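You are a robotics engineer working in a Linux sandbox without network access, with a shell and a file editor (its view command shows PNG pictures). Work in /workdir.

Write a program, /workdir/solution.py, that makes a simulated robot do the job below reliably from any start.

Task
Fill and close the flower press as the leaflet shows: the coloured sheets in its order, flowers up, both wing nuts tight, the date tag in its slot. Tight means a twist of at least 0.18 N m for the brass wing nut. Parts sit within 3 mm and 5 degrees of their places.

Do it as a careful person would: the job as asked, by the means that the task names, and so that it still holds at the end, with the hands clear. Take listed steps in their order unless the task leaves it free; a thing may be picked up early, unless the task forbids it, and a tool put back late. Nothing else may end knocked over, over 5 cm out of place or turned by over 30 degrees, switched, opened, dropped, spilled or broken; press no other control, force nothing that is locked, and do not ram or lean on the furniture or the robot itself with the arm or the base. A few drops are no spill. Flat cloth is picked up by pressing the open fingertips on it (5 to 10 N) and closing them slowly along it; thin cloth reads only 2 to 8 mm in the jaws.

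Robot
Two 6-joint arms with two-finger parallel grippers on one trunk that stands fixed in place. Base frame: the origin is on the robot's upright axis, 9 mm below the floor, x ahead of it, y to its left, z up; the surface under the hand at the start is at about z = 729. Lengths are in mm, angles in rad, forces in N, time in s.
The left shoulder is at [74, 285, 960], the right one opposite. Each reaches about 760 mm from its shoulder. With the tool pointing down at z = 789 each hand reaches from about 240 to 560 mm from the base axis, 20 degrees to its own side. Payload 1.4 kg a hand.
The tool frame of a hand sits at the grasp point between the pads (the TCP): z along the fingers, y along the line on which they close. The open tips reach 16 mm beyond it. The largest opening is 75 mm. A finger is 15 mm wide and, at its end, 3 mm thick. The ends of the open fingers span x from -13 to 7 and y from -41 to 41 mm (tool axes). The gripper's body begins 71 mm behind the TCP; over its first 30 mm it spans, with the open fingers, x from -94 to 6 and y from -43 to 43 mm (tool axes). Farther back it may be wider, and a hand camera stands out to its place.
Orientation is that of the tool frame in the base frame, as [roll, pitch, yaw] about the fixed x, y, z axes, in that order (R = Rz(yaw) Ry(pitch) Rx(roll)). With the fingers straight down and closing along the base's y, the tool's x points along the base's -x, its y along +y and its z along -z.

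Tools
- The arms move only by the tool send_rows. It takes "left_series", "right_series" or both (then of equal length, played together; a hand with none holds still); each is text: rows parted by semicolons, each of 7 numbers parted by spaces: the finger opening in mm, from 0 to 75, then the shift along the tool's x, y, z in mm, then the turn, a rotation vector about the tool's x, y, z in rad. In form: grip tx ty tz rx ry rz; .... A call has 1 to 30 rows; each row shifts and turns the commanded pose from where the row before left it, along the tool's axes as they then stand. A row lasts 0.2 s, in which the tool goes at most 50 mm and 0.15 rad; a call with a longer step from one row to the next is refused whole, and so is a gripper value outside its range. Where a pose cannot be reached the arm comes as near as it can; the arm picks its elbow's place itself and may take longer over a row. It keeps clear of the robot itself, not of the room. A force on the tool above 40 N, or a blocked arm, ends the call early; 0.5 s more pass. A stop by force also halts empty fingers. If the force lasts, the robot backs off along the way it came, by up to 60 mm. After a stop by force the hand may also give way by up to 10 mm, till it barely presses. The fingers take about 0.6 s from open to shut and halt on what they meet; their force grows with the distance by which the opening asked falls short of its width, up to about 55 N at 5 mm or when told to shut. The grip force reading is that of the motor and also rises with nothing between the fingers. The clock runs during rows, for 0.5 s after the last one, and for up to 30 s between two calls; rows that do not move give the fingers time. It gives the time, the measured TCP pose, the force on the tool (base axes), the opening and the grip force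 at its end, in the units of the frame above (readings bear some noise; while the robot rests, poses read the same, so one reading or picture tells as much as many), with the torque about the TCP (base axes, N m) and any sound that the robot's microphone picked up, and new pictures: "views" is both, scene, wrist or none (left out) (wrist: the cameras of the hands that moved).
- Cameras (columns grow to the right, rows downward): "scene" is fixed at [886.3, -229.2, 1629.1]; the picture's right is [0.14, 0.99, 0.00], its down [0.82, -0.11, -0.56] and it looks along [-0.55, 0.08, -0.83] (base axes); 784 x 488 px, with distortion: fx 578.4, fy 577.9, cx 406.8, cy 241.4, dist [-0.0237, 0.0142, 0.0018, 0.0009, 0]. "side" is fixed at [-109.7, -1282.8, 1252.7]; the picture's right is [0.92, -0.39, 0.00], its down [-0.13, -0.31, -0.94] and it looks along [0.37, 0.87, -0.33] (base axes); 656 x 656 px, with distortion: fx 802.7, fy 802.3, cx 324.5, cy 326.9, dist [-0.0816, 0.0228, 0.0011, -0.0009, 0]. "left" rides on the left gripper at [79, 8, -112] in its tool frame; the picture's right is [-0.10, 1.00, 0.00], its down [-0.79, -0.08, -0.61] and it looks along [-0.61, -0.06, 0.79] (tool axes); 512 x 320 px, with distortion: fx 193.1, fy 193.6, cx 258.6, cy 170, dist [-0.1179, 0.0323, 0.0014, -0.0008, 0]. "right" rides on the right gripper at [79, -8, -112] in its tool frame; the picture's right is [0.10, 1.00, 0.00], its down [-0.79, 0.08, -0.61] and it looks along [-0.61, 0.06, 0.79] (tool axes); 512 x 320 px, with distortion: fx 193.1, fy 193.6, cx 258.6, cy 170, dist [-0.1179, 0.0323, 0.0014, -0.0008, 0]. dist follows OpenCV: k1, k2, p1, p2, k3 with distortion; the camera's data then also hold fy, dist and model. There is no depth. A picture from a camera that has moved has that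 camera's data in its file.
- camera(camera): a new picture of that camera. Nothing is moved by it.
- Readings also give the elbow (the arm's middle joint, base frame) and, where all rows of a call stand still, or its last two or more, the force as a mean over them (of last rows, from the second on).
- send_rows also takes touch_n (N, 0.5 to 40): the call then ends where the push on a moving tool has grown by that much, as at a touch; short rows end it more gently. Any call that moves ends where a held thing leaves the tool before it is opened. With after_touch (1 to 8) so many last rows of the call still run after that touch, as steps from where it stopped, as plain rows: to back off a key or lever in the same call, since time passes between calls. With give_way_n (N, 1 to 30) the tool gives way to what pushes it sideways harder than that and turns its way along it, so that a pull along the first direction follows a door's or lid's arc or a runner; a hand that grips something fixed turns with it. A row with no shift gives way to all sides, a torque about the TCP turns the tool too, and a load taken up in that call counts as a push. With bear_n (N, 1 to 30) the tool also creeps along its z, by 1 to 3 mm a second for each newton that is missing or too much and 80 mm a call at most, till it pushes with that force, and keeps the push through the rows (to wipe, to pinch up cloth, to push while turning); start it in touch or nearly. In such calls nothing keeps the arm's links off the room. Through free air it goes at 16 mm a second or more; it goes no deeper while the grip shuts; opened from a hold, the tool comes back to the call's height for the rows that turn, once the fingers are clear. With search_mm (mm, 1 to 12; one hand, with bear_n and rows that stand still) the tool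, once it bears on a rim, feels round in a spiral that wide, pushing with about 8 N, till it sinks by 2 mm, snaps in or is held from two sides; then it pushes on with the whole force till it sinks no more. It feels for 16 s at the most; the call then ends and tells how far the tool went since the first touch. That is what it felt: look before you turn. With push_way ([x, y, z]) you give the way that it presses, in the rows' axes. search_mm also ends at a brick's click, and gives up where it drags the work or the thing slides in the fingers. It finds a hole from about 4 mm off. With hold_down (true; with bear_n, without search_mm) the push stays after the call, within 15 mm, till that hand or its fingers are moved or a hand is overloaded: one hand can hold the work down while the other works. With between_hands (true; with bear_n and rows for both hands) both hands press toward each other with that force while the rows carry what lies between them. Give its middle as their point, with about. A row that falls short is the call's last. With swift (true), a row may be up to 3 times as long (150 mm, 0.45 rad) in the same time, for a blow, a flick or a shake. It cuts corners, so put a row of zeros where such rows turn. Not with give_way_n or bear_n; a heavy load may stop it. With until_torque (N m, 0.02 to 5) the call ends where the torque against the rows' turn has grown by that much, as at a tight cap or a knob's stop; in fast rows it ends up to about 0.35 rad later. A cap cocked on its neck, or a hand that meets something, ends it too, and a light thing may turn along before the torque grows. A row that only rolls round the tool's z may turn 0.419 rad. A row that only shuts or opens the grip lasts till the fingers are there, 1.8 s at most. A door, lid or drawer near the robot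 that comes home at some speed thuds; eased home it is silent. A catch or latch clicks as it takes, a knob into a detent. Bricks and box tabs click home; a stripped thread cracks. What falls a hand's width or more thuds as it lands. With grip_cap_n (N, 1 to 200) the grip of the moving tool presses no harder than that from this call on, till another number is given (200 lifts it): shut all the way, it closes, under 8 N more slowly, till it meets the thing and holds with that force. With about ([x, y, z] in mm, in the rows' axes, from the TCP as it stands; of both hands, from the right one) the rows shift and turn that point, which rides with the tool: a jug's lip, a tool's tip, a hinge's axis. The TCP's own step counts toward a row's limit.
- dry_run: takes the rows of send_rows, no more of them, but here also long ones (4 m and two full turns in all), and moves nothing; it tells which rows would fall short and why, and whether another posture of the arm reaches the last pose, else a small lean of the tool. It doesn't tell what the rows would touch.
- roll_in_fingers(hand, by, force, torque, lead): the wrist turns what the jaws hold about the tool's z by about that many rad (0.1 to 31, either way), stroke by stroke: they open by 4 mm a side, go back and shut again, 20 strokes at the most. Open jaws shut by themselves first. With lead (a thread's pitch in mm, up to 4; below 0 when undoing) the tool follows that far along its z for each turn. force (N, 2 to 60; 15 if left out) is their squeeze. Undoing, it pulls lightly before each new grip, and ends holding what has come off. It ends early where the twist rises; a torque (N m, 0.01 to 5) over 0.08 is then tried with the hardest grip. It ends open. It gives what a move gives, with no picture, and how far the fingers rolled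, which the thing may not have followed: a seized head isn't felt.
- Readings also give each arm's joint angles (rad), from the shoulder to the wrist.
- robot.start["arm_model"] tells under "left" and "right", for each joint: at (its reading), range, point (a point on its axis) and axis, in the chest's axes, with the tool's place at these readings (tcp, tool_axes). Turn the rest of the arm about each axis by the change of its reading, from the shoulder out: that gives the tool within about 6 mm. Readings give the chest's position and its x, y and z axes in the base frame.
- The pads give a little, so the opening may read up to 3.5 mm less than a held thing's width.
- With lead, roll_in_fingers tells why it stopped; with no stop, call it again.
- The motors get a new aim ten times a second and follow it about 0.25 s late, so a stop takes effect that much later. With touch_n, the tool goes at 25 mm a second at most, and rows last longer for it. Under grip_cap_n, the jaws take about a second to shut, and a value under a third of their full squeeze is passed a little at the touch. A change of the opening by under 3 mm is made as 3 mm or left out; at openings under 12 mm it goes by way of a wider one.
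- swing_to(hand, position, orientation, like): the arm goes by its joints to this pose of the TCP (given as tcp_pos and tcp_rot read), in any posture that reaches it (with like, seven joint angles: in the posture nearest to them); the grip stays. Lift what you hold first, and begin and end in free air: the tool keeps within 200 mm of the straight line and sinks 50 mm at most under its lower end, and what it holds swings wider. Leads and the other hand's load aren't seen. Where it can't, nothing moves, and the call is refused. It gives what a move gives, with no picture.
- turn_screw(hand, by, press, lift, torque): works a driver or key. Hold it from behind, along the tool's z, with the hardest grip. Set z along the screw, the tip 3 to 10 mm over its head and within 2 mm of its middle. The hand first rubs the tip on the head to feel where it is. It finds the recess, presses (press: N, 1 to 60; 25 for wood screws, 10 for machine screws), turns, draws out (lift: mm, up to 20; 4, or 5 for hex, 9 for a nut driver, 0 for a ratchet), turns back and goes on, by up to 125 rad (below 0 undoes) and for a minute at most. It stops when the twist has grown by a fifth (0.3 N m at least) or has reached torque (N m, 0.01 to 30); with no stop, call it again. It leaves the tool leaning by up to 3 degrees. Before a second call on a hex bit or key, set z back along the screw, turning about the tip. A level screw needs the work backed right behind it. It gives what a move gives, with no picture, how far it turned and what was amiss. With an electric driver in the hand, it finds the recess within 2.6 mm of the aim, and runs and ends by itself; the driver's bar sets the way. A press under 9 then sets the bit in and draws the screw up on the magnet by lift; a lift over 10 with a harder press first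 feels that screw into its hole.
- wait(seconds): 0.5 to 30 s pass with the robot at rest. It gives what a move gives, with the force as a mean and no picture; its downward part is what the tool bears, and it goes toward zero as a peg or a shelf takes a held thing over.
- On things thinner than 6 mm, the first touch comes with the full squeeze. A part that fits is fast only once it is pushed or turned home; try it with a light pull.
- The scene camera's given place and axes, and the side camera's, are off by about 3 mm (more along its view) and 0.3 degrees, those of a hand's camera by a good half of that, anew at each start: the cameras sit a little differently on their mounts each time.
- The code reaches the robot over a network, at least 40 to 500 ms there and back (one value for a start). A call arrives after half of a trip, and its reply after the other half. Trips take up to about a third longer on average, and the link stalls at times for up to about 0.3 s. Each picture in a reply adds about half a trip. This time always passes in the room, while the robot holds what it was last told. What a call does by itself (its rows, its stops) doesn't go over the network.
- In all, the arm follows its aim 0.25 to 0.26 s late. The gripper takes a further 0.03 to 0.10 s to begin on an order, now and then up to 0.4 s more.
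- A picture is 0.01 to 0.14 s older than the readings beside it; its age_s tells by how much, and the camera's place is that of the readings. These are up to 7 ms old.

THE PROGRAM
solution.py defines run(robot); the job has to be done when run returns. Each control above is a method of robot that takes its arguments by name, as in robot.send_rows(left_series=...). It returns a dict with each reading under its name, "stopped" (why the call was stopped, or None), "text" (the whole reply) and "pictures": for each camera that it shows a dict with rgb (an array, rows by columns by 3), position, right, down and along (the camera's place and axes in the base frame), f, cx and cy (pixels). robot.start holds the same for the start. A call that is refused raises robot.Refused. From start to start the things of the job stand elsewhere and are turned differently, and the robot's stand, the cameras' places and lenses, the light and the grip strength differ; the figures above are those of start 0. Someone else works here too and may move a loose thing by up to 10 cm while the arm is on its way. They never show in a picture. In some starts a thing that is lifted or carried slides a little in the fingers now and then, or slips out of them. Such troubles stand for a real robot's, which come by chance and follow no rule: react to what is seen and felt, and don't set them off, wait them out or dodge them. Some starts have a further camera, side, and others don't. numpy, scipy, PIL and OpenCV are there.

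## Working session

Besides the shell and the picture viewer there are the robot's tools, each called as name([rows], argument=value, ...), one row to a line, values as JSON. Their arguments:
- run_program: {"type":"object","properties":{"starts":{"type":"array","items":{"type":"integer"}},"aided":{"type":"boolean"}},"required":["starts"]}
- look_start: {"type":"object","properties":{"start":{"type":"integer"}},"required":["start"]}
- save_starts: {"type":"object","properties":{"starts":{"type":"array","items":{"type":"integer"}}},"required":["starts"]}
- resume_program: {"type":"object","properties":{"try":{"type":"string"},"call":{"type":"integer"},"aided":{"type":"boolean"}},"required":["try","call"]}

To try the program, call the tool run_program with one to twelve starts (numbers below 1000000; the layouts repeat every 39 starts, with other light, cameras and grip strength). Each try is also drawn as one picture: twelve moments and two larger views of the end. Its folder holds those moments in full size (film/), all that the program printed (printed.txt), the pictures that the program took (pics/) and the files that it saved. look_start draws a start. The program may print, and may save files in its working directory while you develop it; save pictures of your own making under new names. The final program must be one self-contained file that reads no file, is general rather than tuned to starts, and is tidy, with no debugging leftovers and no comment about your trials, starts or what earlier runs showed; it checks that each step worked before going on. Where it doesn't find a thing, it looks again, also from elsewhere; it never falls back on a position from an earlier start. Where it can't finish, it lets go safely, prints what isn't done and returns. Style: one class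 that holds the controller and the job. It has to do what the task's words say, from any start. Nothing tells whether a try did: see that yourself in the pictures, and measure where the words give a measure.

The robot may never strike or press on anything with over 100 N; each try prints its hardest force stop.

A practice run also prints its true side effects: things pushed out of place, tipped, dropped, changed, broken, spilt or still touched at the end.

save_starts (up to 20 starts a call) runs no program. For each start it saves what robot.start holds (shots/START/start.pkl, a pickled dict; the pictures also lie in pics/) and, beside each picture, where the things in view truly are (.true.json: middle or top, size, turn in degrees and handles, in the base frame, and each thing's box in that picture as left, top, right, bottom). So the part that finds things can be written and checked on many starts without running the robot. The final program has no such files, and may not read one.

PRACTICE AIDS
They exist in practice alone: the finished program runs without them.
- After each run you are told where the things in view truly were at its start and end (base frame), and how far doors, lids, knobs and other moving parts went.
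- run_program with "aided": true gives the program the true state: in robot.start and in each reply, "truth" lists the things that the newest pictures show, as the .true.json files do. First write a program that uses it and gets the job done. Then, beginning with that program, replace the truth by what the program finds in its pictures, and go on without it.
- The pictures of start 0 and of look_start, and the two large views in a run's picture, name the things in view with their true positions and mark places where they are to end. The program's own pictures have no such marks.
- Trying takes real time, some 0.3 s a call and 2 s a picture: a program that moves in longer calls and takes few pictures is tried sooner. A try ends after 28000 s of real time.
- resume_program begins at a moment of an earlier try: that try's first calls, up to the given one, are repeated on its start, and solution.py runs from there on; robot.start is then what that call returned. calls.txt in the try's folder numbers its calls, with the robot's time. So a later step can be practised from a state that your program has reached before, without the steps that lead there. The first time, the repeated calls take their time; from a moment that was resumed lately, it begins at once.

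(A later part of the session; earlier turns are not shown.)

```bash
cd /workdir && cat src/e_look.py src/f_plan.py
```

```text
    # ------------------------------------------------------------ looking

    def in_view(self, view, edges, but=None):
        """Those of the edges that nothing hides."""
        for frame, box in ((np.eye(4), TAG_HOLDER), (inv(self.tray) @ self.chest, BEAM + [[-6], [6]])):
            edges = edges[~hidden_by(view.pose[:3, 3], edges[:, :3], frame, *box)]
        for part in self.parts:
            if part is not but and part.state != "lost" and len(edges):
                margin = (3, 3, 2) if part.state == "held" else (2, 2, 0)
                edges = edges[~hidden_by(view.pose[:3, 3], edges[:, :3], part.pose,
                                         part.low - margin + (0, 0, 0.3), part.high + margin)]
        return edges

    def edges_of(self, view, part):
        if len(part.edges):
            return self.in_view(view, carry_edges(part.pose, part.edges), part)
        return self.in_view(view, outline(view, part.pose, part.pieces, part.colour), part)

    def landmarks(self, view):
        still = [part for part in self.parts if part.state in ("loose", "placed") and len(part.edges)]
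        return [(view, np.vstack([self.in_view(view, self.fixed)] + [self.edges_of(view, part) for part in still]))]

    def place_view(self, arm, view):
        view.tool = self.where(arm)
        view.pose = view.tool @ arm.mount
        if arm.held:
            arm.held.pose = view.tool @ arm.hold

    def look(self, arm):
        """Takes a picture with a hand's camera and corrects the hand's pose by it."""
        view = view_of(self.robot.camera(camera=arm.name)["pictures"][arm.name])
        arm.read, view.opening = view.pose @ inv(arm.told_mount), arm.opening
        self.place_view(arm, view)
        blank_hand(view, view.tool, arm.opening, 7 if arm.mount is arm.told_mount else 2)
        arm.grey = balance(view, self.in_view(view, bare_tray()), arm.grey)
        terms = self.error_map(arm, arm.joints)
        doubt = terms @ arm.doubt @ terms.T
        sights, pivot = self.landmarks(view), view.tool[:3, 3]
        fit = fit_edges(sights, pivot, 9 * doubt)
        if fit.share < 0.8:
            wide = doubt + np.diag([3, 3, 3, 0.015, 0.015, 0.015]) ** 2
            start = best_start(sights, pivot, self.random.multivariate_normal(np.zeros(6), wide, 8000), 60)
            other = fit_edges(sights, pivot, 9 * wide, (10, 6, 4, 2.5, 2, 2), start)
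            fit = other if other.share > fit.share + 0.15 else fit
        view.fit, view.sure = fit, fit.share > 0.65 and fit.found > 30
        if view.sure:
            noise = fit.covariance + np.diag([0.1, 0.1, 0.15, 0.001, 0.001, 0.0005]) ** 2
            gain = arm.doubt @ terms.T @ inv(doubt + noise)
            arm.error = arm.error + gain @ gap(inv(fit.motion) @ view.tool, view.tool)
            arm.doubt = arm.doubt - gain @ terms @ arm.doubt
            self.place_view(arm, view)
        return view

    def overviews(self):
        """Views of the fixed cameras, with the arms out of the way."""
        for arm in self.arms:
            self.park(arm)
        for name in self.fixed_cameras:
            view = view_of(self.robot.camera(camera=name)["pictures"][name])
            view.pose = inv(self.tray) @ view.pose
            balance(view)
            fit = fit_edges(self.landmarks(view), np.zeros(3), (5, 5, 5, 0.005, 0.005, 0.005))
            view.pose = inv(fit.motion) @ view.pose
            yield view

    def calibrate(self, arm, views):
        """Finds how the camera sits on the hand from the fingers' outline."""
        sights = [(SimpleNamespace(**{**vars(view), "pose": arm.mount, "free": np.ones_like(view.free)}),
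                   finger_edges(view.opening)) for view in views]
        fit = fit_edges(sights, np.zeros(3), (2, 2, 2, 1e-4, 1e-4, 1e-4), (8, 6, 4, 2.5, 2, 2))
        if fit.share < 0.3:
            raise RuntimeError(f"the {arm.name} camera doesn't show its fingers")
        arm.mount = inv(fit.motion) @ arm.mount
        arm.error[6:9] += fit.step[:3]

    def refit(self, part, views, spread, wide=False):
        """Moves a part onto its edges in the views, if enough of them are there. Returns their
        share, or else 0."""
        before, start = part.pose, np.zeros(6)
        spread = np.diag(np.square(spread)) if np.ndim(spread) == 1 else spread
        for reaches in ((5, 3.5, 2.5, 2), (2, 2))[:2 if wide else 1]:
            sights, pivot = [(view, self.edges_of(view, part)) for view in views], middle_of(part)
            if wide and part.pose is before:
                start = best_start(sights, pivot, self.random.multivariate_normal(start, spread, 4000), 40)
            fit, start = fit_edges(sights, pivot, spread, reaches, start), np.zeros(6)
            part.pose = fit.motion @ part.pose
        part.fit = fit
        if fit.share > (0.36 if part.colour == "brass" else 0.6) and fit.found > 8:
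            return fit.share
        part.pose = before
        return 0

    def follow(self, part, view, steady, loose):
        """Refits a part within the steady spread, or within the loose one where that fits far better."""
        expected, found = part.pose, []
        for spread, handicap in ((steady, 0), (loose, 0.3 if part.kind == "tag" else 0.12)):
            part.pose = expected
            found.append((self.refit(part, [view], spread, wide=handicap > 0) - handicap, part.pose))
        share, part.pose = max(found, key=lambda fit: fit[0])
        return share > 0

    def watch(self, arm, view):
        """Checks that the hand still has its part, and follows the part if it has slid in the fingers."""
        part, axes = arm.held, np.kron(np.eye(2), view.tool[:3, :3])
        if arm.opening < 0.3 * arm.width:
            raise RuntimeError(f"the {part.name} slipped out of the fingers")
        axes[:3, 3:] = np.cross(view.tool[:3, :3].T, middle_of(part) - carry(view.tool, (0, 0, 10))).T
        steady = np.array((0.12, 0.2, 0.15, 0.003, 0.01, 0.01)) * (0.2 if part.kind == "tag" else 1)
        loose = (2.5, 0.6, 2.5, 0.15, 0.2, 0.05) if part.kind == "nut" else (4, 0.4, 4, 0.02, 0.15, 0.02)
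        spreads = [axes @ np.diag(np.square(spread)) @ axes.T for spread in (steady, loose)]
        if not self.follow(part, view, *spreads):
            raise RuntimeError(f"the {part.name} doesn't lie in the fingers as it should")
        arm.hold = inv(view.tool) @ part.pose

    # ------------------------------------------------------------ finding the parts

    def marks(self, view, part):
        """How much each pixel speaks for the part, from -1 to 1; 0 where known things could mislead."""
        rest = SimpleNamespace(**{**vars(view), "free": view.free.copy()})
        for other in sorted(self.parts, key=lambda other: other.pose[2, 3]):
            if other is part or other.state == "lost":
                continue
            if other.colour == part.colour:
                blank(rest, corners_of(other), 1)
            elif len(other.edges) and part.kind not in PLATES:
                blank(rest, corners_of(other), 4)
                if other.colour == "wood":
                    face = box_points(other.high * (-1, -1, 1) + (5, 5, 0), other.high - (5, 5, 0), 20)
                    cv2.fillConvexPoly(rest.free, hull_of(view, carry(other.pose, face)), 1)
        for box in self.boxes[self.boxes[:, 1, 2] > RAIL_TOP]:
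            blank(rest, box_points(*box, 99), 1)
        pixels = np.indices(view.free.shape)[::-1].reshape(2, -1).T
        over_table = on_level(view, pixels, TABLE)[:, 0].reshape(view.free.shape) > TABLE_NEAR + 2
        alike = brassiness(view.smooth) if part.colour == "brass" else likeness(view.smooth, part.colour)
        return (2 * alike - 1) * rest.free * view.free * over_table

    def traces(self, view, part):
        """Places on the table that show the part's colour over about its size, the likeliest first."""
        count, labels, stats, centres = cv2.connectedComponentsWithStats((self.marks(view, part) > 0).astype(np.uint8))
        pure = likeness(view.smooth, part.colour, 0.85 if part.colour == "brass" else 0.55) > 0.7
        found = []
        for area, centre, core in list(zip(stats[:, cv2.CC_STAT_AREA], centres, np.bincount(labels[pure], minlength=count)))[1:]:
            if area < 6 or core < 0.1 * area:
                continue
            ray = np.linspace(*(on_level(view, centre, z)[0] for z in (STUD_TOP, TABLE)), 50)
            size = area * (norm(ray[-10] - view.pose[:3, 3]) / view.focal[0]) ** 2 / np.sort(SIZES[part.kind])[1:].prod()
            place = ray[np.argmax(self.room(ray, part) < 5)]
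            on_leaflet = place[2] > 5 and carry(inv(LEAFLET), place)[0] > -6
            if 0.08 < size < 4 and min(box_distance(place, *area) for area in WORK_AREAS) < 0 and not on_leaflet:
                found.append((abs(np.log(size / 0.7)) - 3 * core / area, place))
        return [place for _, place in sorted(found, key=lambda trace: trace[0])]

    def viewpoints(self, place, distances, count):
        """An arm and some poses of it, well apart, from which its camera sees a place."""
        for arm in sorted(self.arms, key=lambda arm: norm(self.shoulder(arm) - place)):
            options = [(z / 40 + abs(pitch) / 25 + abs(y) / 50 + x / 100 + self.random.uniform(0, 0.8),
                        hand_down(place, rad(yaw), rad(pitch)) @ pose((-x, -y, -z)))
                       for yaw, pitch, (x, y), z in product(range(-120, 121, 30), (0, 25, -25, 45),
                                                            ((10, 0), (40, 60), (40, -60)), distances)]
            way = lambda tool: (tool @ arm.mount)[:3, 3] - place
            apart = lambda a, b: min(norm(way(a) / norm(way(a)) - way(b) / norm(way(b))), 0.7)
            chosen = []
            for _ in range(count):
                options.sort(key=lambda option: option[0] - sum(8 * apart(option[1], tool) for tool in chosen))
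                chosen += islice((tool for _, tool in options if tool[2, 3] > place[2] + 40 and self.can_work(arm, tool, 75)
                                  and self.clear(raised(tool, -8), 75)
                                  and len(self.in_view(SimpleNamespace(pose=tool @ arm.mount), place[None]))), 1)
            if chosen:
                return arm, chosen
        return None, []

    def silhouette_poses(self, part, views, place):
        """Poses near a place at which the part covers its colour in the views, and a measure of that."""
        size, centred = norm(part.high - part.low), pose(-(part.low + part.high) / 2)
        windows = [window(view, self.marks(view, part), place, size) for view in views]
        score = lambda frame: np.mean([covered(*seen, frame, part.pieces) for seen in windows])
        turns = [turn for turn in Rotation.random(1200, random_state=0).as_matrix() if part.kind not in PLATES or turn[2, 2] > 0.6]
        frames = []
        for _ in range(2):
            level = [flat(*place, yaw) @ centred for yaw in rad(np.arange(0, 180, 10))]
            for frame in [max(level, key=score)] + sorted((pose(place, turn) @ centred for turn in turns), key=score)[-5:]:
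                best, spread = score(frame), np.r_[[size / 10] * 3, [0.25 * (tilt_of(frame) > 0.01)] * 2, 0.25]
                for scale in np.geomspace(1, 0.1, 200):
                    other = nudge(frame @ inv(centred), self.random.normal(0, spread * scale)) @ centred
                    best, frame = max((best, frame), (score(other), other), key=lambda guess: guess[0])
                frames.append(frame)
            place = (max(frames, key=score) @ inv(centred))[:3, 3]
        return frames, score

    def recognise(self, part, views, place):
        """Finds the part's pose near a place, first by its silhouette and then by its edges."""
        before, found = part.pose, []
        frames, score = self.silhouette_poses(part, views, place)
        flip = about((part.low + part.high) / 2, (0, 0, 0, np.pi, 0, 0))
        for part.pose in frames + [frame @ flip for frame in frames if part.kind == "tag"]:
            if part.kind not in PLATES:
                self.ground(part, views)
            level = tilt_of(part.pose) < 0.01
            spread = np.r_[3, 3, 3 if part.kind in PLATES else 0.7, [0.01 if level else 0.2] * 2, 0.2]
            if [self.refit(part, views, spread) for _ in range(2)][-1] and self.ground(part, views):
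                share = self.refit(part, views, spread * (1, 1, 0.1, 1, 1, 1) * 0.6)
                found.append((np.sqrt(share) * score(part.pose) * (1.1 if level else 1), part.pose))
        merit, frame = max(found, key=lambda guess: guess[0], default=(0, before))
        if merit < 15:
            part.pose = before
            return False
        if part.kind in PLATES + ("washer",) and frame[2, 2] < 0:
            frame = frame @ flip
        part.pose = min((frame, frame @ flat(0, 0, 0, np.pi)), key=lambda twin: norm(gap(twin, before)[3:]))
        part.state = "loose"
        self.bed(part, views)
        return True

    def ground(self, part, views):
        """Slides a part along the line of sight till it touches something. Returns whether it does."""
        away = middle_of(part) - np.mean([view.pose[:3, 3] for view in views], 0)
        for slide in np.arange(-4, 7, 0.5):
            frame = nudge(part.pose, away / norm(away) * slide)
            room = self.room(carry(frame, part.skin), part).min()
            if room < 0.2:
                part.pose = frame if slide > -4 else part.pose
                return room > -3.5
        return False

    def bed(self, part, views):
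        """Sets a part that lies about level exactly onto what bears it."""
        level = flat(*part.pose[:3, 3], yaw_of(part.pose))
        foot = carry(level, box_points(*np.outer((-0.7, 0.7), part.pieces[0].max(0) * (1, 1, 0)), 4))
        drop = next((z for z in np.arange(3, -3, -0.1) if self.room(foot + (0, 0, z), part).min() <= 0), 3)
        if drop < 3 and tilt_of(part.pose) < (0.03 if part.kind in PLATES else 0.12):
            part.pose = raised(level, drop)
            self.refit(part, views, SLIDING)

    def close_views(self, place, distances, count):
        arm, tools = self.viewpoints(place, distances, count)
        for tool in tools:
            with suppress(RuntimeError):
                yield self.travel(arm, tool, 75)

    def examine(self, part, place):
        """Looks for a part at a place from two sides, and from a third unless it is seen to lie
        level. Returns the nearest place that shows its colour."""
        sides = self.close_views(place, (90, 130) if part.kind in PLATES else (45, 80, 120), 3)
        views = list(islice(sides, 2))
        for more in chain([[]], ([view] for view in sides)):
            views += more
            traces = [trace for view in views for trace in self.traces(view, part)]
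            trace = min(traces, key=lambda trace: norm(trace - place), default=place)
            if not traces or norm(trace - place) > 50 or (self.recognise(part, views, trace) and tilt_of(part.pose) < 0.01):
                break
        return trace

    def find(self, part, views=()):
        """Looks for a part where these views hint at it, or else at its last place; then everywhere."""
        part.state, tried = "lost", []
        places = (np.array([x, y, 10.0]) for x, y in product((-140, 110), (-130, -270, 130, 270)))
        everywhere = (view for place in places for view in self.close_views(place, (110, 150), 2))
        hints = (place for view in chain(views, self.overviews(), everywhere) for place in self.traces(view, part)[:3])
        fall = np.linspace(middle_of(part), np.r_[middle_of(part)[:2], TABLE], 60)
        for place in chain([] if views else [fall[np.argmax(self.room(fall) < 5)]], hints):
            for _ in range(3):
                if sum(weight for other, weight in tried if norm(place - other) < 15) >= 1:
                    break
                trace = self.examine(part, place)
                if part.state != "lost":
                    return
                tried.append((place, 0.4 if 0 < norm(trace - place) < 15 else 1))
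                place = trace
        raise LookupError(f"the {part.name} is nowhere to be seen")

    # ------------------------------------------------------------ planning

    @staticmethod
    def holds(part, rough):
        """Where a part can be held: cost, point, closing line, width, depths of the fingertips under
        the point, and the depth at which they are flush with the part's underside."""
        x_axis, y_axis, z_axis = part.pose[:3, :3].T
        half = part.high[2] / 2
        if part.kind in PLATES:
            holds = [(abs(y) / 30, (0, y, half), x_axis, 2 * part.high[0], (half + 5, half + 3, half), half)
                     for y in (0, 30, -30, 69, -69)]
        elif part.kind == "washer":
            holds = [(0, (0, 0, half), x_axis * np.cos(a) + y_axis * np.sin(a), 22, (4.5, half), half)
                     for a in rad(np.arange(0, 180, 30))] + [(6, (0, 0, half), z_axis, 3, (2,), None)] * rough
        elif part.kind == "tag":
            holds = [(0, (0, 0, 40), x_axis, 4, (10,), None), (3, (0, 0, 34), y_axis, 34, (8, 2), 2)]
        else:
            flush = carry(part.pose, WING_TIPS)[2] - corners_of(part)[:, 2].min()
            holds = [(0, WING_TIPS, y_axis, 30.3, (7.5, 5, 3.5) if flush > 7 else (flush,), flush)]
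            holds += [(1, (0, 0, 4.5), x_axis, 11.5, (3.5, 2, 0.5), None), (2, (0, 0, 4.5), z_axis, 9, (4.5, 3, 1.5), None),
                      (5, (0, 12, 11), x_axis, 2, (2.5, 1), None), (5, (0, -12, 11), x_axis, 2, (2.5, 1), None)] * rough
        return [(cost, carry(part.pose, point), *rest) for cost, point, *rest in holds]

    @staticmethod
    def attitudes(axis, slack):
        """Attitudes of the hand whose closing line is along an axis, or off it by multiples of the
        slack: (cost, yaw, pitch, lean), and the yaw and the lean that match the axis."""
        yaw, slope = np.arctan2(-axis[0], axis[1]), -np.arcsin(np.clip(axis[2], -1, 1))
        leans = [(4 * abs(k), slope + k * rad(0.75 * slack or 4.5)) for k in range(-2, 3) if abs(slope) < 0.7]
        leans += [(0.5, 0.0)] if 0.1 < abs(slope) < max(0.4, rad(2.2 * slack)) else []
        for pitch, (cost, lean), k in product((0, 12, -12, 24, -24, 34, -33, 44), leans, range(-2, 3) if slack else (0,)):
            yield (cost + (pitch / 20) ** 2 + 4 * lean ** 2 + 1.5 * k ** 2, yaw + k * rad(slack), rad(pitch), lean), yaw, slope

    def grasps(self, part, most, rough):
        """Ways to take a part up to a cost, the handiest first, and shuffled the more the oftener it
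        went wrong. Rough ones serve to lay it elsewhere: the fingers may turn it as they shut."""
        found = []
        for (cost, point, axis, width, unders, flush), side in product(self.holds(part, rough), (1, -1)):
            for (extra, *turn), yaw, slope in self.attitudes(side * axis, rough * (15 if width < 20 else 5)):
                settled = (yaw, turn[1], slope) if rough and width < 20 else turn
                if rough:
                    tilt = self.standing(inv(hand_down(point, *settled)) @ part.pose)[1]
                    extra += 8 * tilt if tilt < 0.7 and (unders[0] != flush or turn[1] < 0) else TWO_STEPS
                for k, play, aside in product(range(len(unders)), (14, 8), (0, 2.5, -2.5) if rough else (0,)):
                    found.append((cost + extra + 1.5 * k + (14 - play) / 2 + abs(aside),
                                  point, tuple(turn), settled, unders[k], aside, width, play, unders[k] == flush))
        found = sorted((grasp for grasp in found if grasp[0] <= most),
                       key=lambda grasp: grasp[0] + self.random.uniform(0, part.mishaps))
        for _, point, turn, settled, under, aside, width, play, flush in found:
            tool, held = (grip_pose(point, *angles, under) @ pose((aside, 0, 0)) for angles in (turn, settled))
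            yield SimpleNamespace(
                part=part, grasp=inv(part.pose) @ tool, hold=inv(held) @ part.pose, turn=turn, rough=rough,
                width=width, opening=min(width + play, 75), flush=flush, press=2 * (flush and under < 4.5))

    def can_work(self, arm, tool, opening):
        return (self.margin(arm, tool, opening) > 0.06 and self.margin(arm, raised(tool, 22), opening) > 0.04
                and self.way_out(arm, tool, opening) is not None)

    def picks(self, part, most=np.inf, rough=False):
        """The grasps up to a cost that a hand has room and reach for, as the part lies."""
        arms = sorted(self.arms, key=lambda arm: norm(self.shoulder(arm) - part.pose[:3, 3]))
        done = set()
        for plan in self.grasps(part, most, rough):
            tool = part.pose @ plan.grasp
            for arm in arms:
                if (arm.name, plan.turn) in done:
                    continue
                if self.margin(arm, tool, plan.opening) > 0.06:
                    if not all(self.clear(raised(tool, 2 * plan.flush), gape, part) for gape in (plan.opening, plan.width)):
                        break
                    if self.can_work(arm, tool, plan.opening):
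                        yield SimpleNamespace(arm=arm, **vars(plan))
                if rough:
                    done.add((arm.name, plan.turn))

    def plan_fitting(self, part, seat, mouth, most=np.inf):
        """A pick with which the same hand can bring the part down over its seat from the height
        of the mouth, or None."""
        if part.kind == "nut" and tilt_of(part.pose) > 0.1:
            return None
        if part.kind in ("washer", "nut"):
            turns = [flat(0, 0, 0, yaw) for yaw in rad(np.arange(0, 360, 30))]
        else:
            turns = [flat(0, 0, 0, yaw) for yaw in ((0, np.pi) if part.kind == "spacer" or tilt_of(part.pose) > 1 else (0,))]
        if part.kind in ("sheet", "spacer") and most == np.inf:
            turns += [pose(turn=(0, lean, 0)) for lean in (-0.08, 0.08)]
        for plan in self.picks(part, most):
            tools = [at_height(seat, mouth) @ turn @ plan.grasp for turn in turns]
            ease = lambda tool: (min(self.margin(plan.arm, tool, plan.opening), 0.3) - 5 * tilt_of(tool @ inv(plan.grasp))
                                 - 0.05 * norm(gap(tool, part.pose @ plan.grasp)[3:]))
            for tool in sorted(tools, key=ease, reverse=True):
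                if self.can_work(plan.arm, tool, plan.opening) and self.clear(raised(tool, -11), plan.opening, part):
                    plan.over = tool @ inv(plan.grasp)
                    return plan
        return None

    @contextmanager
    def supposing(self, part, frame):
        before, part.pose = part.pose, frame
        try:
            yield
        finally:
            part.pose = before

    def free_spots(self, arm, part):
        """Bare places on the tray, those in easy reach first."""
        spots = np.array([(x, y, 0.0) for x in range(-130, 131, 50) for y in np.outer((RACK_Y, 150, 115), (1, -1)).flat])
        around = box_points((-28, -28, 7), (28, 28, 12), 4)
        spots = [spot for spot in spots if self.room(spot + around, part).min() > 2]
        return sorted(spots, key=lambda spot: abs(norm((spot - self.shoulder(arm))[:2]) - 340) - 0.2 * arm.side * spot[1])[:3]

    @staticmethod
    def standing(hold):
        """The hand's pitch at which a part so held is the most upright and level, and its tilt then."""
        pitches = rad(np.arange(-34, 47, 2))
        ups = -np.c_[np.sin(pitches), 0 * pitches, np.cos(pitches)] @ hold[:3, :3]
        tilts = np.arccos(np.clip(ups[:, 2], -1, 1))
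        best = np.argmin(tilts + 0.5 * abs(ups[:, 1]) + 0.1 * abs(pitches))
        return pitches[best], tilts[best]

    def plan_relay(self, part, most=np.inf):
        """A pick and a pose on the tray, in easy reach, where a small part then stands upright, or
        else lies so that it can be stood up next; or None."""
        for plan in islice(self.picks(part, most, rough=True), 8):
            pitch, tilt = self.standing(plan.hold)
            for spot, yaw in product(self.free_spots(plan.arm, part), (0, 30, -30, 60, -60, 90, -90)):
                frame = pose(spot, (hand_down(spot, rad(yaw), pitch) @ plan.hold)[:3, :3])
                plan.over = raised(frame, 1.5 - corners_of(part, frame)[:, 2].min())
                tool = plan.over @ inv(plan.hold)
                if self.can_work(plan.arm, tool, plan.opening) and self.clear(tool, plan.opening, part):
                    hinge = np.cross((0, 0, 1), frame[:3, 2])
                    fallen = nudge(frame, np.r_[0, 0, 0, hinge * max(1.66 - tilt, 0) / max(norm(hinge), 0.1)])
                    with self.supposing(part, raised(fallen, -corners_of(part, fallen)[:, 2].min())):
                        if tilt < 0.7 or self.plan_relay(part, TWO_STEPS / 2):
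                            return plan
        return None

    def drag_length(self, part, way, seat, mouth):
        """How far a plate is to slide along its rails to be easy to take, or else can slide."""
        ahead = box_points((0, part.low[1], 1), (12, part.high[1], 1), 4) * (way, 1, 1)
        length = 0
        while length < 220:
            frame = nudge(part.pose, (way * (length + 4), 0))
            level = flat(*frame[:3, 3], wrap(yaw_of(frame), np.pi))
            if self.room(carry(level, ahead + (way * part.high[0], 0, 0)), part).min() < 0.5 or not self.borne(part, frame, 8 * way):
                break
            length += 4
            with self.supposing(part, nudge(frame, (-12 * way, 0))):
                if length % 20 == 0 and self.plan_fitting(part, seat, mouth, 2):
                    break
        return length

    def borne(self, part, frame, x):
        """Whether a plate at this pose has a support on both sides, so far ahead of its middle."""
        line = carry(nudge(frame, (x, 0)), box_points((0, part.low[1], 0), (0, part.high[1], 0), 4))
        return all(half.min() < 1 for half in np.array_split(self.room(line, part), 2))

    def plan_drag(self, part, seat, mouth):
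        """A way to slide a plate into reach with the shut fingers resting on it, or None."""
        way = 1 if carry(self.tray, part.pose[:3, 3])[0] < BEAM[1, 0] + 120 else -1
        step = np.array([way * self.drag_length(part, way, seat, mouth), 0, 0])
        end = nudge(part.pose, step)
        x = next((x for x in (15 * way, 8 * way, 0) if self.borne(part, end, x + 10 * way)), -6 * way)
        slants = ((30, 0), (40, 0), (35, 90), (35, -90), (45, 90), (45, -90), (52, 90), (52, -90), (-24, 0), (-34, 0), (0, 90))
        for (tilt, roll), aside, arm in product(slants if norm(step) >= 8 else (), (0, 30), self.arms):
            point = carry(part.pose, (0, 0, part.high[2])) + (x, aside * arm.side, 0)
            out = point + step / 2 - self.shoulder(arm)
            tool = hand_down(point, np.arctan2(out[1], out[0]), rad(tilt)) @ pose(turn=(0, 0, rad(roll)))
            points = carry(tool, hand_points(0)[0])
            tool = nudge(tool, point - points[points[:, 2] < points[:, 2].min() + 0.1].mean(0))
            if all(self.can_work(arm, t, 0) and self.clear(t, 0, part) for t in (tool, nudge(tool, step))):
                return SimpleNamespace(arm=arm, part=part, grasp=inv(part.pose) @ tool, opening=0, press=3, step=step)
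        return None

    def plan_stroke(self, nut):
        """An arm, its grasp on the nut's wing tips, and the nut's yaw before and after a stroke. Pitched
        by 12 degrees, the wrist stays over the stud; where that is too far out, the hand leans and
        makes shorter strokes."""
        found = []
        for arm, pitch, lean, twin in product(self.arms, (12, 24, 34, 44), (0, 6, -6, 12, -12, 18, -18), (-1, 0, 1)):
            grasp = grip_pose(WING_TIPS, 0, rad(pitch), rad(lean), 7.5 - abs(lean) / 6)
            yaws = wrap(yaw_of(nut.pose), np.pi) + twin * np.pi - rad(np.arange(0, 181, 10))
            reaches = lambda tool: min(self.margin(arm, raised(tool, z), WINGS_OPEN) for z in (0, 20)) > 0.04
            tools = list(takewhile(reaches, (flat(*nut.pose[:3, 3], yaw) @ grasp for yaw in yaws)))
            if len(tools) > 2:
                merit = np.log(len(tools) - 1) - (pitch - 12) / 60 - (lean / 16) ** 2 - abs(lean) / 40 - arm.parked / 2
                found.append((merit, tools, arm, grasp, yaws[0], yaws[len(tools) - 1]))
        for _, tools, arm, *stroke in sorted(found, key=lambda plan: -plan[0]):
            if all(self.clear(tool, WINGS_OPEN, nut) and self.way_out(arm, tool, WINGS_OPEN) for tool in tools):
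                return arm, *stroke
        raise RuntimeError("no hand can turn the nut")
```

```bash
cd /workdir && cat src/g_job.py src/z_run.py; cat dev/build.sh dev/res.sh dev/d.sh dev/sum.sh; cat dev/hook.py
```

```text
    # ------------------------------------------------------------ handling

    def approach(self, plan):
        """Brings the fingers down to the planned grasp, following the part as the camera shows it."""
        arm, part, planned = plan.arm, plan.part, plan.part.pose
        view = self.travel(arm, raised(part.pose @ plan.grasp, 28), plan.opening)
        for attempt in range(6):
            hidden = len(self.edges_of(view, part)) < 20
            there = hidden or self.follow(part, view, np.multiply(SLIDING, 0.03 if part.kind == "tag" else 0.2), SLIDING)
            if not there or norm(gap(part.pose, planned)[:3]) > 6:
                part.state = "lost"
                raise RuntimeError(f"the {part.name} isn't where it was")
            step = gap(part.pose @ plan.grasp, view.tool)
            if attempt and norm(step[:2]) < 0.8 + 0.3 * attempt:
                return self.shift(arm, (0, 0, step[2] - plan.press), 40)
            view = self.land(arm, raised(part.pose @ plan.grasp, min(part.high[2] + 9, 18)))
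        raise RuntimeError(f"the {arm.name} hand doesn't settle over the {part.name}")

    def take(self, plan):
        arm, part = plan.arm, plan.part
        self.approach(plan)
        self.set_grip(arm, 0, GRIP_FORCE[part.kind])
        arm.held, arm.hold, arm.width, lay = part, plan.hold, min(plan.width, arm.opening + 2), part.pose
        arm.origin, part.state = (lay @ plan.grasp, corners_of(part)[:, 2].min()), "held"
        if arm.opening < 0.7 or (abs(arm.opening - plan.width) > min(4, 0.7 * plan.width) and not plan.rough):
            self.release(arm, plan.opening)
            raise RuntimeError(f"the fingers didn't close on the {part.name} as they should")
        if not plan.rough:
            slid = gap(inv(self.look(arm).tool) @ lay, arm.hold)
            arm.hold = nudge(arm.hold, slid * (1, 0, 1, 0, 1, 0))
            self.shift(arm, (0, 0, 20), 50)
            self.watch(arm, self.look(arm))

    def release(self, arm, opening):
        self.part_with(arm)
        self.set_grip(arm, opening)
        self.shift(arm, (0, 0, 20), 60)

    def set_down(self, arm, frame):
        """Lowers the held part to a pose and lets go of it."""
        goal = frame @ inv(arm.hold)
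        self.travel(arm, raised(goal, 25))
        view = self.land(arm, raised(goal, 12))
        self.shift(arm, (0, 0, gap(goal, view.tool)[2]), 30)
        self.release(arm, min(arm.opening + 10, 75))

    @staticmethod
    def lined_up(arm, tool, frame):
        """The tool pose near this one at which the held part has a pose; a slight tilt is let be."""
        step = gap(frame, tool @ arm.hold)
        step[3:5] *= norm(step[3:5]) > 0.025
        return nudge(tool @ arm.hold, step) @ inv(arm.hold)

    def insert(self, plan, seat):
        """Lines the held part up over the studs or the slot, lowers it there and lets go."""
        arm, part = plan.arm, plan.part
        ends = np.outer((1, -1), (0, STUD_Y if part.kind in PLATES else 17 if part.kind == "tag" else 0, 0))
        off = lambda: carry(part.pose, ends) - carry(plan.over, ends)
        depth = 6.5 if part.kind == "nut" else 8.5  # A nut stays clear of the thread while it may be drawn back.
        tool = self.lined_up(arm, plan.over @ plan.grasp, plan.over)
        self.watch(arm, self.travel(arm, raised(tool, 14)))
        for attempt in range(12):
            tool = self.lined_up(arm, tool, plan.over)
            askew = norm(gap(tool, plan.over @ plan.grasp)[3:]) > (0.15 if part.kind == "nut" else 0.35)
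            if askew or self.margin(arm, raised(tool, 3), arm.opening) < 0 or not self.clear(raised(tool, -depth), arm.opening):
                break
            self.watch(arm, self.land(arm, raised(tool, 3)))
            if abs(off()[:, :2]).max() < 0.6 + 0.06 * attempt:
                self.shift(arm, (0, 0, -depth - off()[:, 2].mean()), 7)
                self.watch(arm, self.look(arm))
                if part.kind == "tag" and off()[:, 2].max() > 3 - depth:
                    self.send(arm, [arm.aim] * 3, bear_n=8, search_mm=3, push_way=list(-self.where(arm)[2, :3]))
                    print(self.reply["text"][:400])
                    self.watch(arm, self.look(arm))
                    arm.aim = arm.read
                if off()[:, 2].max() < 3 - depth:
                    return self.lower(plan, seat)
                self.shift(arm, (0, 0, 20), 40)
                self.watch(arm, self.look(arm))
        raise RuntimeError(f"the {part.name} doesn't go in")

    def lower(self, plan, seat):
        """Leads the part on toward its seat as far as the fingers have room, and lets go."""
        arm, tool = plan.arm, self.where(plan.arm)
        drops = np.arange(gap(seat, plan.part.pose)[2], 0, 1.0)
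        drop = next((z for z in drops if self.margin(arm, raised(tool, z), plan.opening) > 0
                     and all(self.clear(raised(tool, z - 1), gape) for gape in (arm.opening, plan.opening))), 0)
        arm.origin = None
        self.shift(arm, (0, 0, drop), 40)
        self.release(arm, plan.opening)

    def drag(self, plan):
        self.approach(plan)
        plan.part.state = "lost"
        self.shift(plan.arm, plan.step, 40)
        plan.part.pose = nudge(plan.part.pose, plan.step)
        self.shift(plan.arm, (0, 0, 25), 60)

    def place(self, part, seat, views=()):
        """Counts a part as placed if it lies on its seat, and returns whether it does."""
        step = gap(part.pose, seat)
        askew = abs(wrap(yaw_of(part.pose), np.pi)) * (part.kind not in ("washer", "nut"))
        if norm(step[:2]) > 3 or abs(step[2]) > 3.5 or max(tilt_of(part.pose), askew) > rad(4):
            return False
        part.pose, part.state = flat(*seat[:3, 3], yaw_of(part.pose)), "placed"
        self.refit(part, views, np.multiply(SLIDING, 0.1))
        return True

    def is_seated(self, arm, part, seat):
        """Whether the hand's camera shows the part on its seat."""
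        before = part.pose, part.state
        part.pose, part.state = flat(*seat[:3, 3], yaw_of(part.pose)), "held"
        views = [self.look(arm)]
        spread = (1, 1, 2, 0.03, 0.03, 0.03) if part.kind in PLATES else (0.4, 0.4, 2, 0.02, 0.02, 0.1)
        if self.refit(part, views, spread) and self.place(part, seat, views):
            return True
        part.pose, part.state = before
        return False

    def recover(self, part, trouble):
        part.mishaps += 1
        if part.mishaps > 8:
            raise LookupError(trouble)
        print(f"Trying again: {trouble}.")
        self.let_go()

    def let_go(self):
        """Puts back what a hand still holds, unless it is already on the press."""
        for arm in self.arms:
            if arm.held and arm.origin is not None and arm.opening > 0.3 * arm.width:
                tool, level = arm.origin
                sunk = level - corners_of(arm.held, tool @ arm.hold)[:, 2].min()
                with suppress(RuntimeError):
                    self.set_down(arm, raised(tool @ arm.hold, max(sunk, 0) + 0.5))
            if arm.held:
                points = np.vstack([corners_of(arm.held, arm.hold), hand_points(round(arm.opening))[0]])
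                with suppress(RuntimeError):
                    self.shift(arm, (0, 0, min(0, 3 - self.room(carry(self.where(arm), points), most=150).min())), touch_n=4)
            if arm.held:
                with suppress(RuntimeError):
                    self.release(arm, min(arm.opening + 10, 75))

    # ------------------------------------------------------------ tightening

    def stroke(self, nut):
        """Takes a nut by its wings and turns it by up to half a turn. Returns the arm if it has got tight."""
        arm, grasp, first, last = self.plan_stroke(nut)
        nut.pose = flat(*nut.pose[:3, 3], first)
        self.travel(arm, raised(nut.pose @ grasp, 18), WINGS_OPEN)
        for _ in range(3):
            view = self.land(arm, nut.pose @ grasp)
            if norm(gap(nut.pose @ grasp, view.tool)[:3]) < 2:
                break
        if not self.refit(nut, [view], (0.1, 0.1, 0.5, 1e-3, 1e-3, 0.15)):
            raise RuntimeError("the nut isn't between the fingers")
        self.set_grip(arm, 0)
        place, hold, stopped = nut.pose[:3, 3] - (0, 0, 1), inv(self.where(arm)) @ nut.pose, None
        aim = lambda yaw: nudge(self.reading_for(arm, flat(*place, yaw) @ grasp), arm.lead)
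        try:
            if abs(arm.opening - 29.5) < 3:
                yaws = np.linspace(first, last, int((first - last) / 0.13) + 2)
                stopped = self.send(arm, [aim(yaw) for yaw in yaws[1:]], until_torque=0.15)
            yaw = first - wrap(first - yaw_of(self.where(arm) @ inv(grasp)) - 1) - 1
            while stopped and arm.torque[2] < TIGHT_READING and yaw > last:
                yaw -= 0.06
                self.go(arm, [aim(yaw)] * 3)
            sunk = THREAD_PITCH * (first - yaw) / (2 * np.pi)
            nut.pose = flat(*nut.pose[:3, 3] - (0, 0, sunk), yaw_of(self.where(arm) @ hold))
            return arm if stopped and arm.torque[2] >= TIGHT_READING else None
        finally:
            self.set_grip(arm, WINGS_OPEN)

    def tighten(self, nut):
        """Screws a nut down stroke by stroke, till it sits on its washer and bears the twist."""
        stud = flat(0, np.sign(nut.pose[1, 3]) * STUD_Y, THREAD_START)
        for _ in range(70):
            self.install(nut, stud)
            try:
                arm = self.stroke(nut)
                if arm:
                    self.shift(arm, (0, 0, 20), 60)
                    if self.is_seated(arm, nut, at_height(nut.pose, self.stack_top + SIZES["washer"][2])):
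                        return
            except RuntimeError as trouble:
                self.recover(nut, trouble)
                nut.state = "lost"
        raise LookupError("the nut doesn't get tight")

    # ------------------------------------------------------------ the job

    def survey(self):
        """Finds the tray, the true places of the hands and their cameras, and all parts."""
        pictures = self.robot.start["pictures"]
        for _ in range(3):
            tray, merit = max((find_tray(pictures[name], TABLE_HEIGHT) for name in self.fixed_cameras),
                              key=lambda found: found[1])
            if merit:
                break
            for arm in self.arms:
                self.park(arm)
            pictures = {name: self.robot.camera(camera=name)["pictures"][name] for name in self.fixed_cameras}
        else:
            raise LookupError("the tray is nowhere to be seen")
        self.tray, views = tray, []
        self.parts = [new_part("base", "wood", np.eye(4), "placed"), new_part("tag", "red", flat(PEG_X, 0, 0))]
        self.parts += [new_part("washer", "brass", flat(PEG_X, y, 9)) for y in (55, -55)]
        overviews = [view_of(pictures[name]) for name in self.fixed_cameras]
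        for view in overviews:
            view.pose = inv(tray) @ view.pose
            balance(view)
        self.parts += name_plates(overviews)
        for arm in self.arms[::-1]:
            own = []
            for x, y, z, yaw, grip in ((-60, 230, 190, 0, 75), (-30, 245, 125, 70, 40), (-70, 80, 125, 0, 10)):
                tools = [hand_down((x, y * arm.side, z), rad(yaw) * arm.side)]
                tools += [nudge(tools[0], k * (self.shoulder(arm) - tools[0][:3, 3])[:2]) for k in (0.1, 0.2, 0.3, -0.2)]
                own.append(self.travel(arm, max(tools, key=lambda tool: self.can_work(arm, tool, 75)), grip))
            if not own[-1].sure:
                raise RuntimeError(f"the {arm.name} camera doesn't show the tray")
            self.calibrate(arm, own)
            views += [view for view in own if view.sure]
        self.parts[4:] = name_plates(views)
        for part in self.parts[1:]:
            if not self.refit(part, views, np.multiply(SLIDING, 0.03)):
                part.state = "lost"
        self.parts += [new_part("nut", "brass", np.eye(4), "lost") for _ in range(2)]
        for part in self.parts:
            if part.state == "lost":
                self.find(part, views)

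    def advance(self, part, seat, mouth):
        """Takes a part one step nearer to its seat: into reach, upright, or onto the seat."""
        if part.state == "lost":
            self.find(part)
            on_thread = part.kind == "nut" and self.stack_top < part.pose[2, 3] < THREAD_START
            if self.place(part, at_height(seat, part.pose[2, 3]) if on_thread else seat):
                return
        plate = part.kind in PLATES
        plan = self.plan_fitting(part, seat, mouth, 3.9 if plate else 2 if part.kind == "nut" else np.inf)
        if part.kind == "nut" and not part.relaid and (part.mishaps or abs(part.pose[2, 3]) > 1):
            plan = None
        if not plan and plate:
            detour = self.plan_drag(part, seat, mouth)
            if detour:
                return self.drag(detour)
        elif not plan and not (part.relaid and tilt_of(part.pose) < 0.1):
            detour = self.plan_relay(part)
            if detour:
                self.take(detour)
                part.relaid = True
                return self.set_down(detour.arm, detour.over)
        plan = plan or self.plan_fitting(part, seat, mouth)
        if not plan:
            part.state, part.relaid = "lost", False
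            raise RuntimeError(f"no hand can take the {part.name} as it lies")
        self.take(plan)
        self.insert(plan, seat)
        self.is_seated(plan.arm, part, seat)

    def install(self, part, seat, mouth=STUD_TOP):
        for _ in range(20):
            if part.state == "placed":
                return
            try:
                self.advance(part, seat, mouth)
            except RuntimeError as trouble:
                self.recover(part, trouble)
        raise LookupError(f"the {part.name} can't be put in its place")

    def do_step(self, name, y):
        """Does one of the leaflet's steps; a washer or a nut goes on the stud at y."""
        free = [part for part in self.parts if part.name == name and part.state != "placed"]
        part = min(free, key=lambda p: p.pose[0, 3] if p.kind in PLATES else -p.pose[1, 3] * y)
        if part.kind in PLATES:
            self.install(part, flat(0, 0, self.stack_top))
            self.stack_top += part.high[2]
        elif part.kind == "washer":
            self.install(part, flat(0, y, self.stack_top))
        elif part.kind == "nut":
            # The second nut presses the stack further, so the first one is tried again after it.
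            earlier = [nut for nut in self.parts if nut.kind == "nut" and nut.state == "placed"]
            self.install(part, flat(0, y, THREAD_START))
            for nut in [part] + earlier:
                self.tighten(nut)
        else:
            self.install(part, flat(0, 0, self.stack_top - SLOT_DEPTH), self.stack_top)

    def run(self):
        try:
            self.survey()
            while self.todo:
                self.do_step(self.todo[0], STUD_Y * (1 if len(self.todo) % 2 else -1))
                self.todo.pop(0)
        except (RuntimeError, LookupError, self.robot.Refused) as trouble:
            print(f"Stopped: {trouble}. Not done: {', '.join(self.todo)}.")
            self.let_go()
        for arm in self.arms:
            with suppress(RuntimeError, LookupError):
                self.park(arm)


def run(robot):
    FlowerPress(robot).run()
#!/bin/bash
cd /workdir
if [ "$1" = final ]; then cat src/[a-z]_*.py > solution.py; else cat src/[a-z]_*.py dev/rec.py "$@" > solution.py; fi
python3 -m py_compile solution.py && wc -l solution.py
#!/bin/bash
# res.sh RUN N [extra.py]: build a solution that goes on from state N of RUN
cd /workdir; python3 - "$1" "$2" > /tmp/res.py <<'PY'
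import sys,glob,base64,zlib
d=glob.glob('/workdir/runs/'+sys.argv[1].replace('_','_start')+'*')[0]
print("def experiment(robot):\n    s = _resume(robot, %r, %s)\n    globals().get('trial', FlowerPress.run)(s)"%(base64.b64encode(zlib.compress(open(d+'/s%04d.pkl'%int(sys.argv[2]),'rb').read())).decode(),sys.argv[2]))
PY
dev/build.sh dev/hook.py /tmp/res.py $3
#!/bin/bash
# d.sh RUN_START from to [extra grep -v pattern]: compact log
d=/workdir/runs/${1/_/_start}
awk -v a=$2 -v b=$3 '$1>=a && $1<=b' $d/dbg.txt | grep -v "${4:-refit\|traces}" | sed -E 's/ t[0-9]+ +/ /; s/ inn \[[^]]*\]//; s/ tz-?[0-9.]+//; s/ step \[.*//; s/-0\.0/0/g; s/\.0\b//g' | cut -c1-130
#!/bin/bash
# brief account of runs: time per part, landings, troubles
for d in /workdir/runs/$1*; do echo "## $(basename $d)"; awk '/=====/{if(n)printf "%s:%d ",n,substr($2,2)-t; n=substr($4,1,3) "@" $1; t=substr($2,2)} /!! advance/{printf "!"} END{print n}' $d/dbg.txt; done
import os, functools
_out = open('dbg.txt', 'w')
def _P(s, *a): print('%d t%.0f' % (s.robot.n + getattr(s, 'n0', 0), s.reply.get('t', 0)), *a, file=_out, flush=True)
def _f(v): return '[' + ' '.join('%.1f' % x for x in v) + ']'
def _tool(T):
    y, l, p = Rotation.from_matrix(T[:3, :3]).as_euler('ZXY', degrees=True); return _f(np.r_[T[:3, 3], y, wrap(180 - p, 360), -l])
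def _wrap(name, after=None, before=None):
    f = getattr(FlowerPress, name)
    def g(s, *a, **k):
        if before: before(s, *a, **k)
        try: r = f(s, *a, **k)
        except RuntimeError as e: _P(s, '!!', name, e); raise
        if after: after(s, r, *a, **k)
        return r
    setattr(FlowerPress, name, g)
def _state(s): return {k: v for k, v in vars(s).items() if k not in ('robot', 'reply', 'fixed', 'boxes')}
def _look(s, v, arm):
    _P(s, ' look', arm.name[0], _tool(v.tool), 'n%d %.2f' % (v.fit.found, v.fit.share), 'inn', _f(-v.fit.step[:3]), 'o%.1f' % arm.opening, 'F', _f(arm.force), 'tz%.2f' % arm.torque[2])
    pickle.dump((dict({k: x for k, x in vars(v).items() if k not in ('smooth', 'free')}, arm=arm.name, mount=arm.mount, hold=arm.hold), [(p.kind, p.colour, p.pose, p.state) for p in s.parts], s.stack_top), open('v%04d.pkl' % s.robot.n, 'wb'))
def _save(s, *a, **k):
    _P(s, '=====', a[0] if isinstance(a[0], str) else 'tighten'); pickle.dump(_state(s), open('s%04d.pkl' % (s.robot.n + getattr(s, 'n0', 0)), 'wb'))
_wrap('look', _look)
_wrap('refit', lambda s, r, p, v, sp, wide=False: _P(s, '   refit' + 'W' * wide, p.name, _f(g6(p.pose)), 'n%d %.2f' % (p.fit.found, p.fit.share), 'step', _f(np.r_[p.fit.step[:3], np.degrees(p.fit.step[3:])])) if p.state != 'lost' or np.ndim(sp) > 1 or sp[3] != .2 else 0)
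_wrap('advance', before=lambda s, p, *a: _save(s, p.name)); _wrap('tighten', before=_save)
_wrap('approach', before=lambda s, p: _P(s, 'approach', p.arm.name, p.part.name, _tool(p.part.pose @ p.grasp), p.opening, getattr(p, 'step', '')))
_wrap('insert', before=lambda s, p, seat: _P(s, 'insert', _tool(p.over @ p.grasp)))
_wrap('shift', before=lambda s, a, st, *x, **k: _P(s, '  shift', _f(st)))
_wrap('set_grip', lambda s, r, a, o, *x: _P(s, '  grip', o, a.opening, s.reply[a.name + '_grasp_force'], 'tz%.2f' % a.torque[2]), lambda s, a, o, *x: _P(s, '  pre-open', _tool(s.where(a)), 'F', _f(a.force), 'T', a.torque) if o else 0)
_wrap('is_seated', lambda s, r, _, p, *a: _P(s, 'seated', r, _f(g6(p.pose))))
_wrap('find', before=lambda s, p, *a: _P(s, 'find', p.name))
_wrap('traces', lambda s, r, *a: _P(s, '  traces', *map(_f, r[:4])))
_wrap('recognise', lambda s, r, p, *a: _P(s, 'recognise', r, p.name, _f(g6(p.pose)), 'tilt %.0f' % np.degrees(tilt_of(p.pose))))

def _resume(robot, blob, n0):
    import base64, zlib
    s = FlowerPress.__new__(FlowerPress); vars(s).update(pickle.loads(zlib.decompress(base64.b64decode(blob))))
    s.robot, s.reply, s.fixed, s.boxes, s.n0 = robot, robot.start, tray_edges(), tray_boxes(), 0
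    for p in s.parts: vars(p).update({**vars(p), **vars(new_part(p.kind, p.colour, p.pose, p.state))})
    if not hasattr(s, 'todo'): s.todo = list(LEAFLET_ORDER[sum(p.state == 'placed' for p in s.parts) - 1:])
    FlowerPress.survey = lambda s: None
    return s
```

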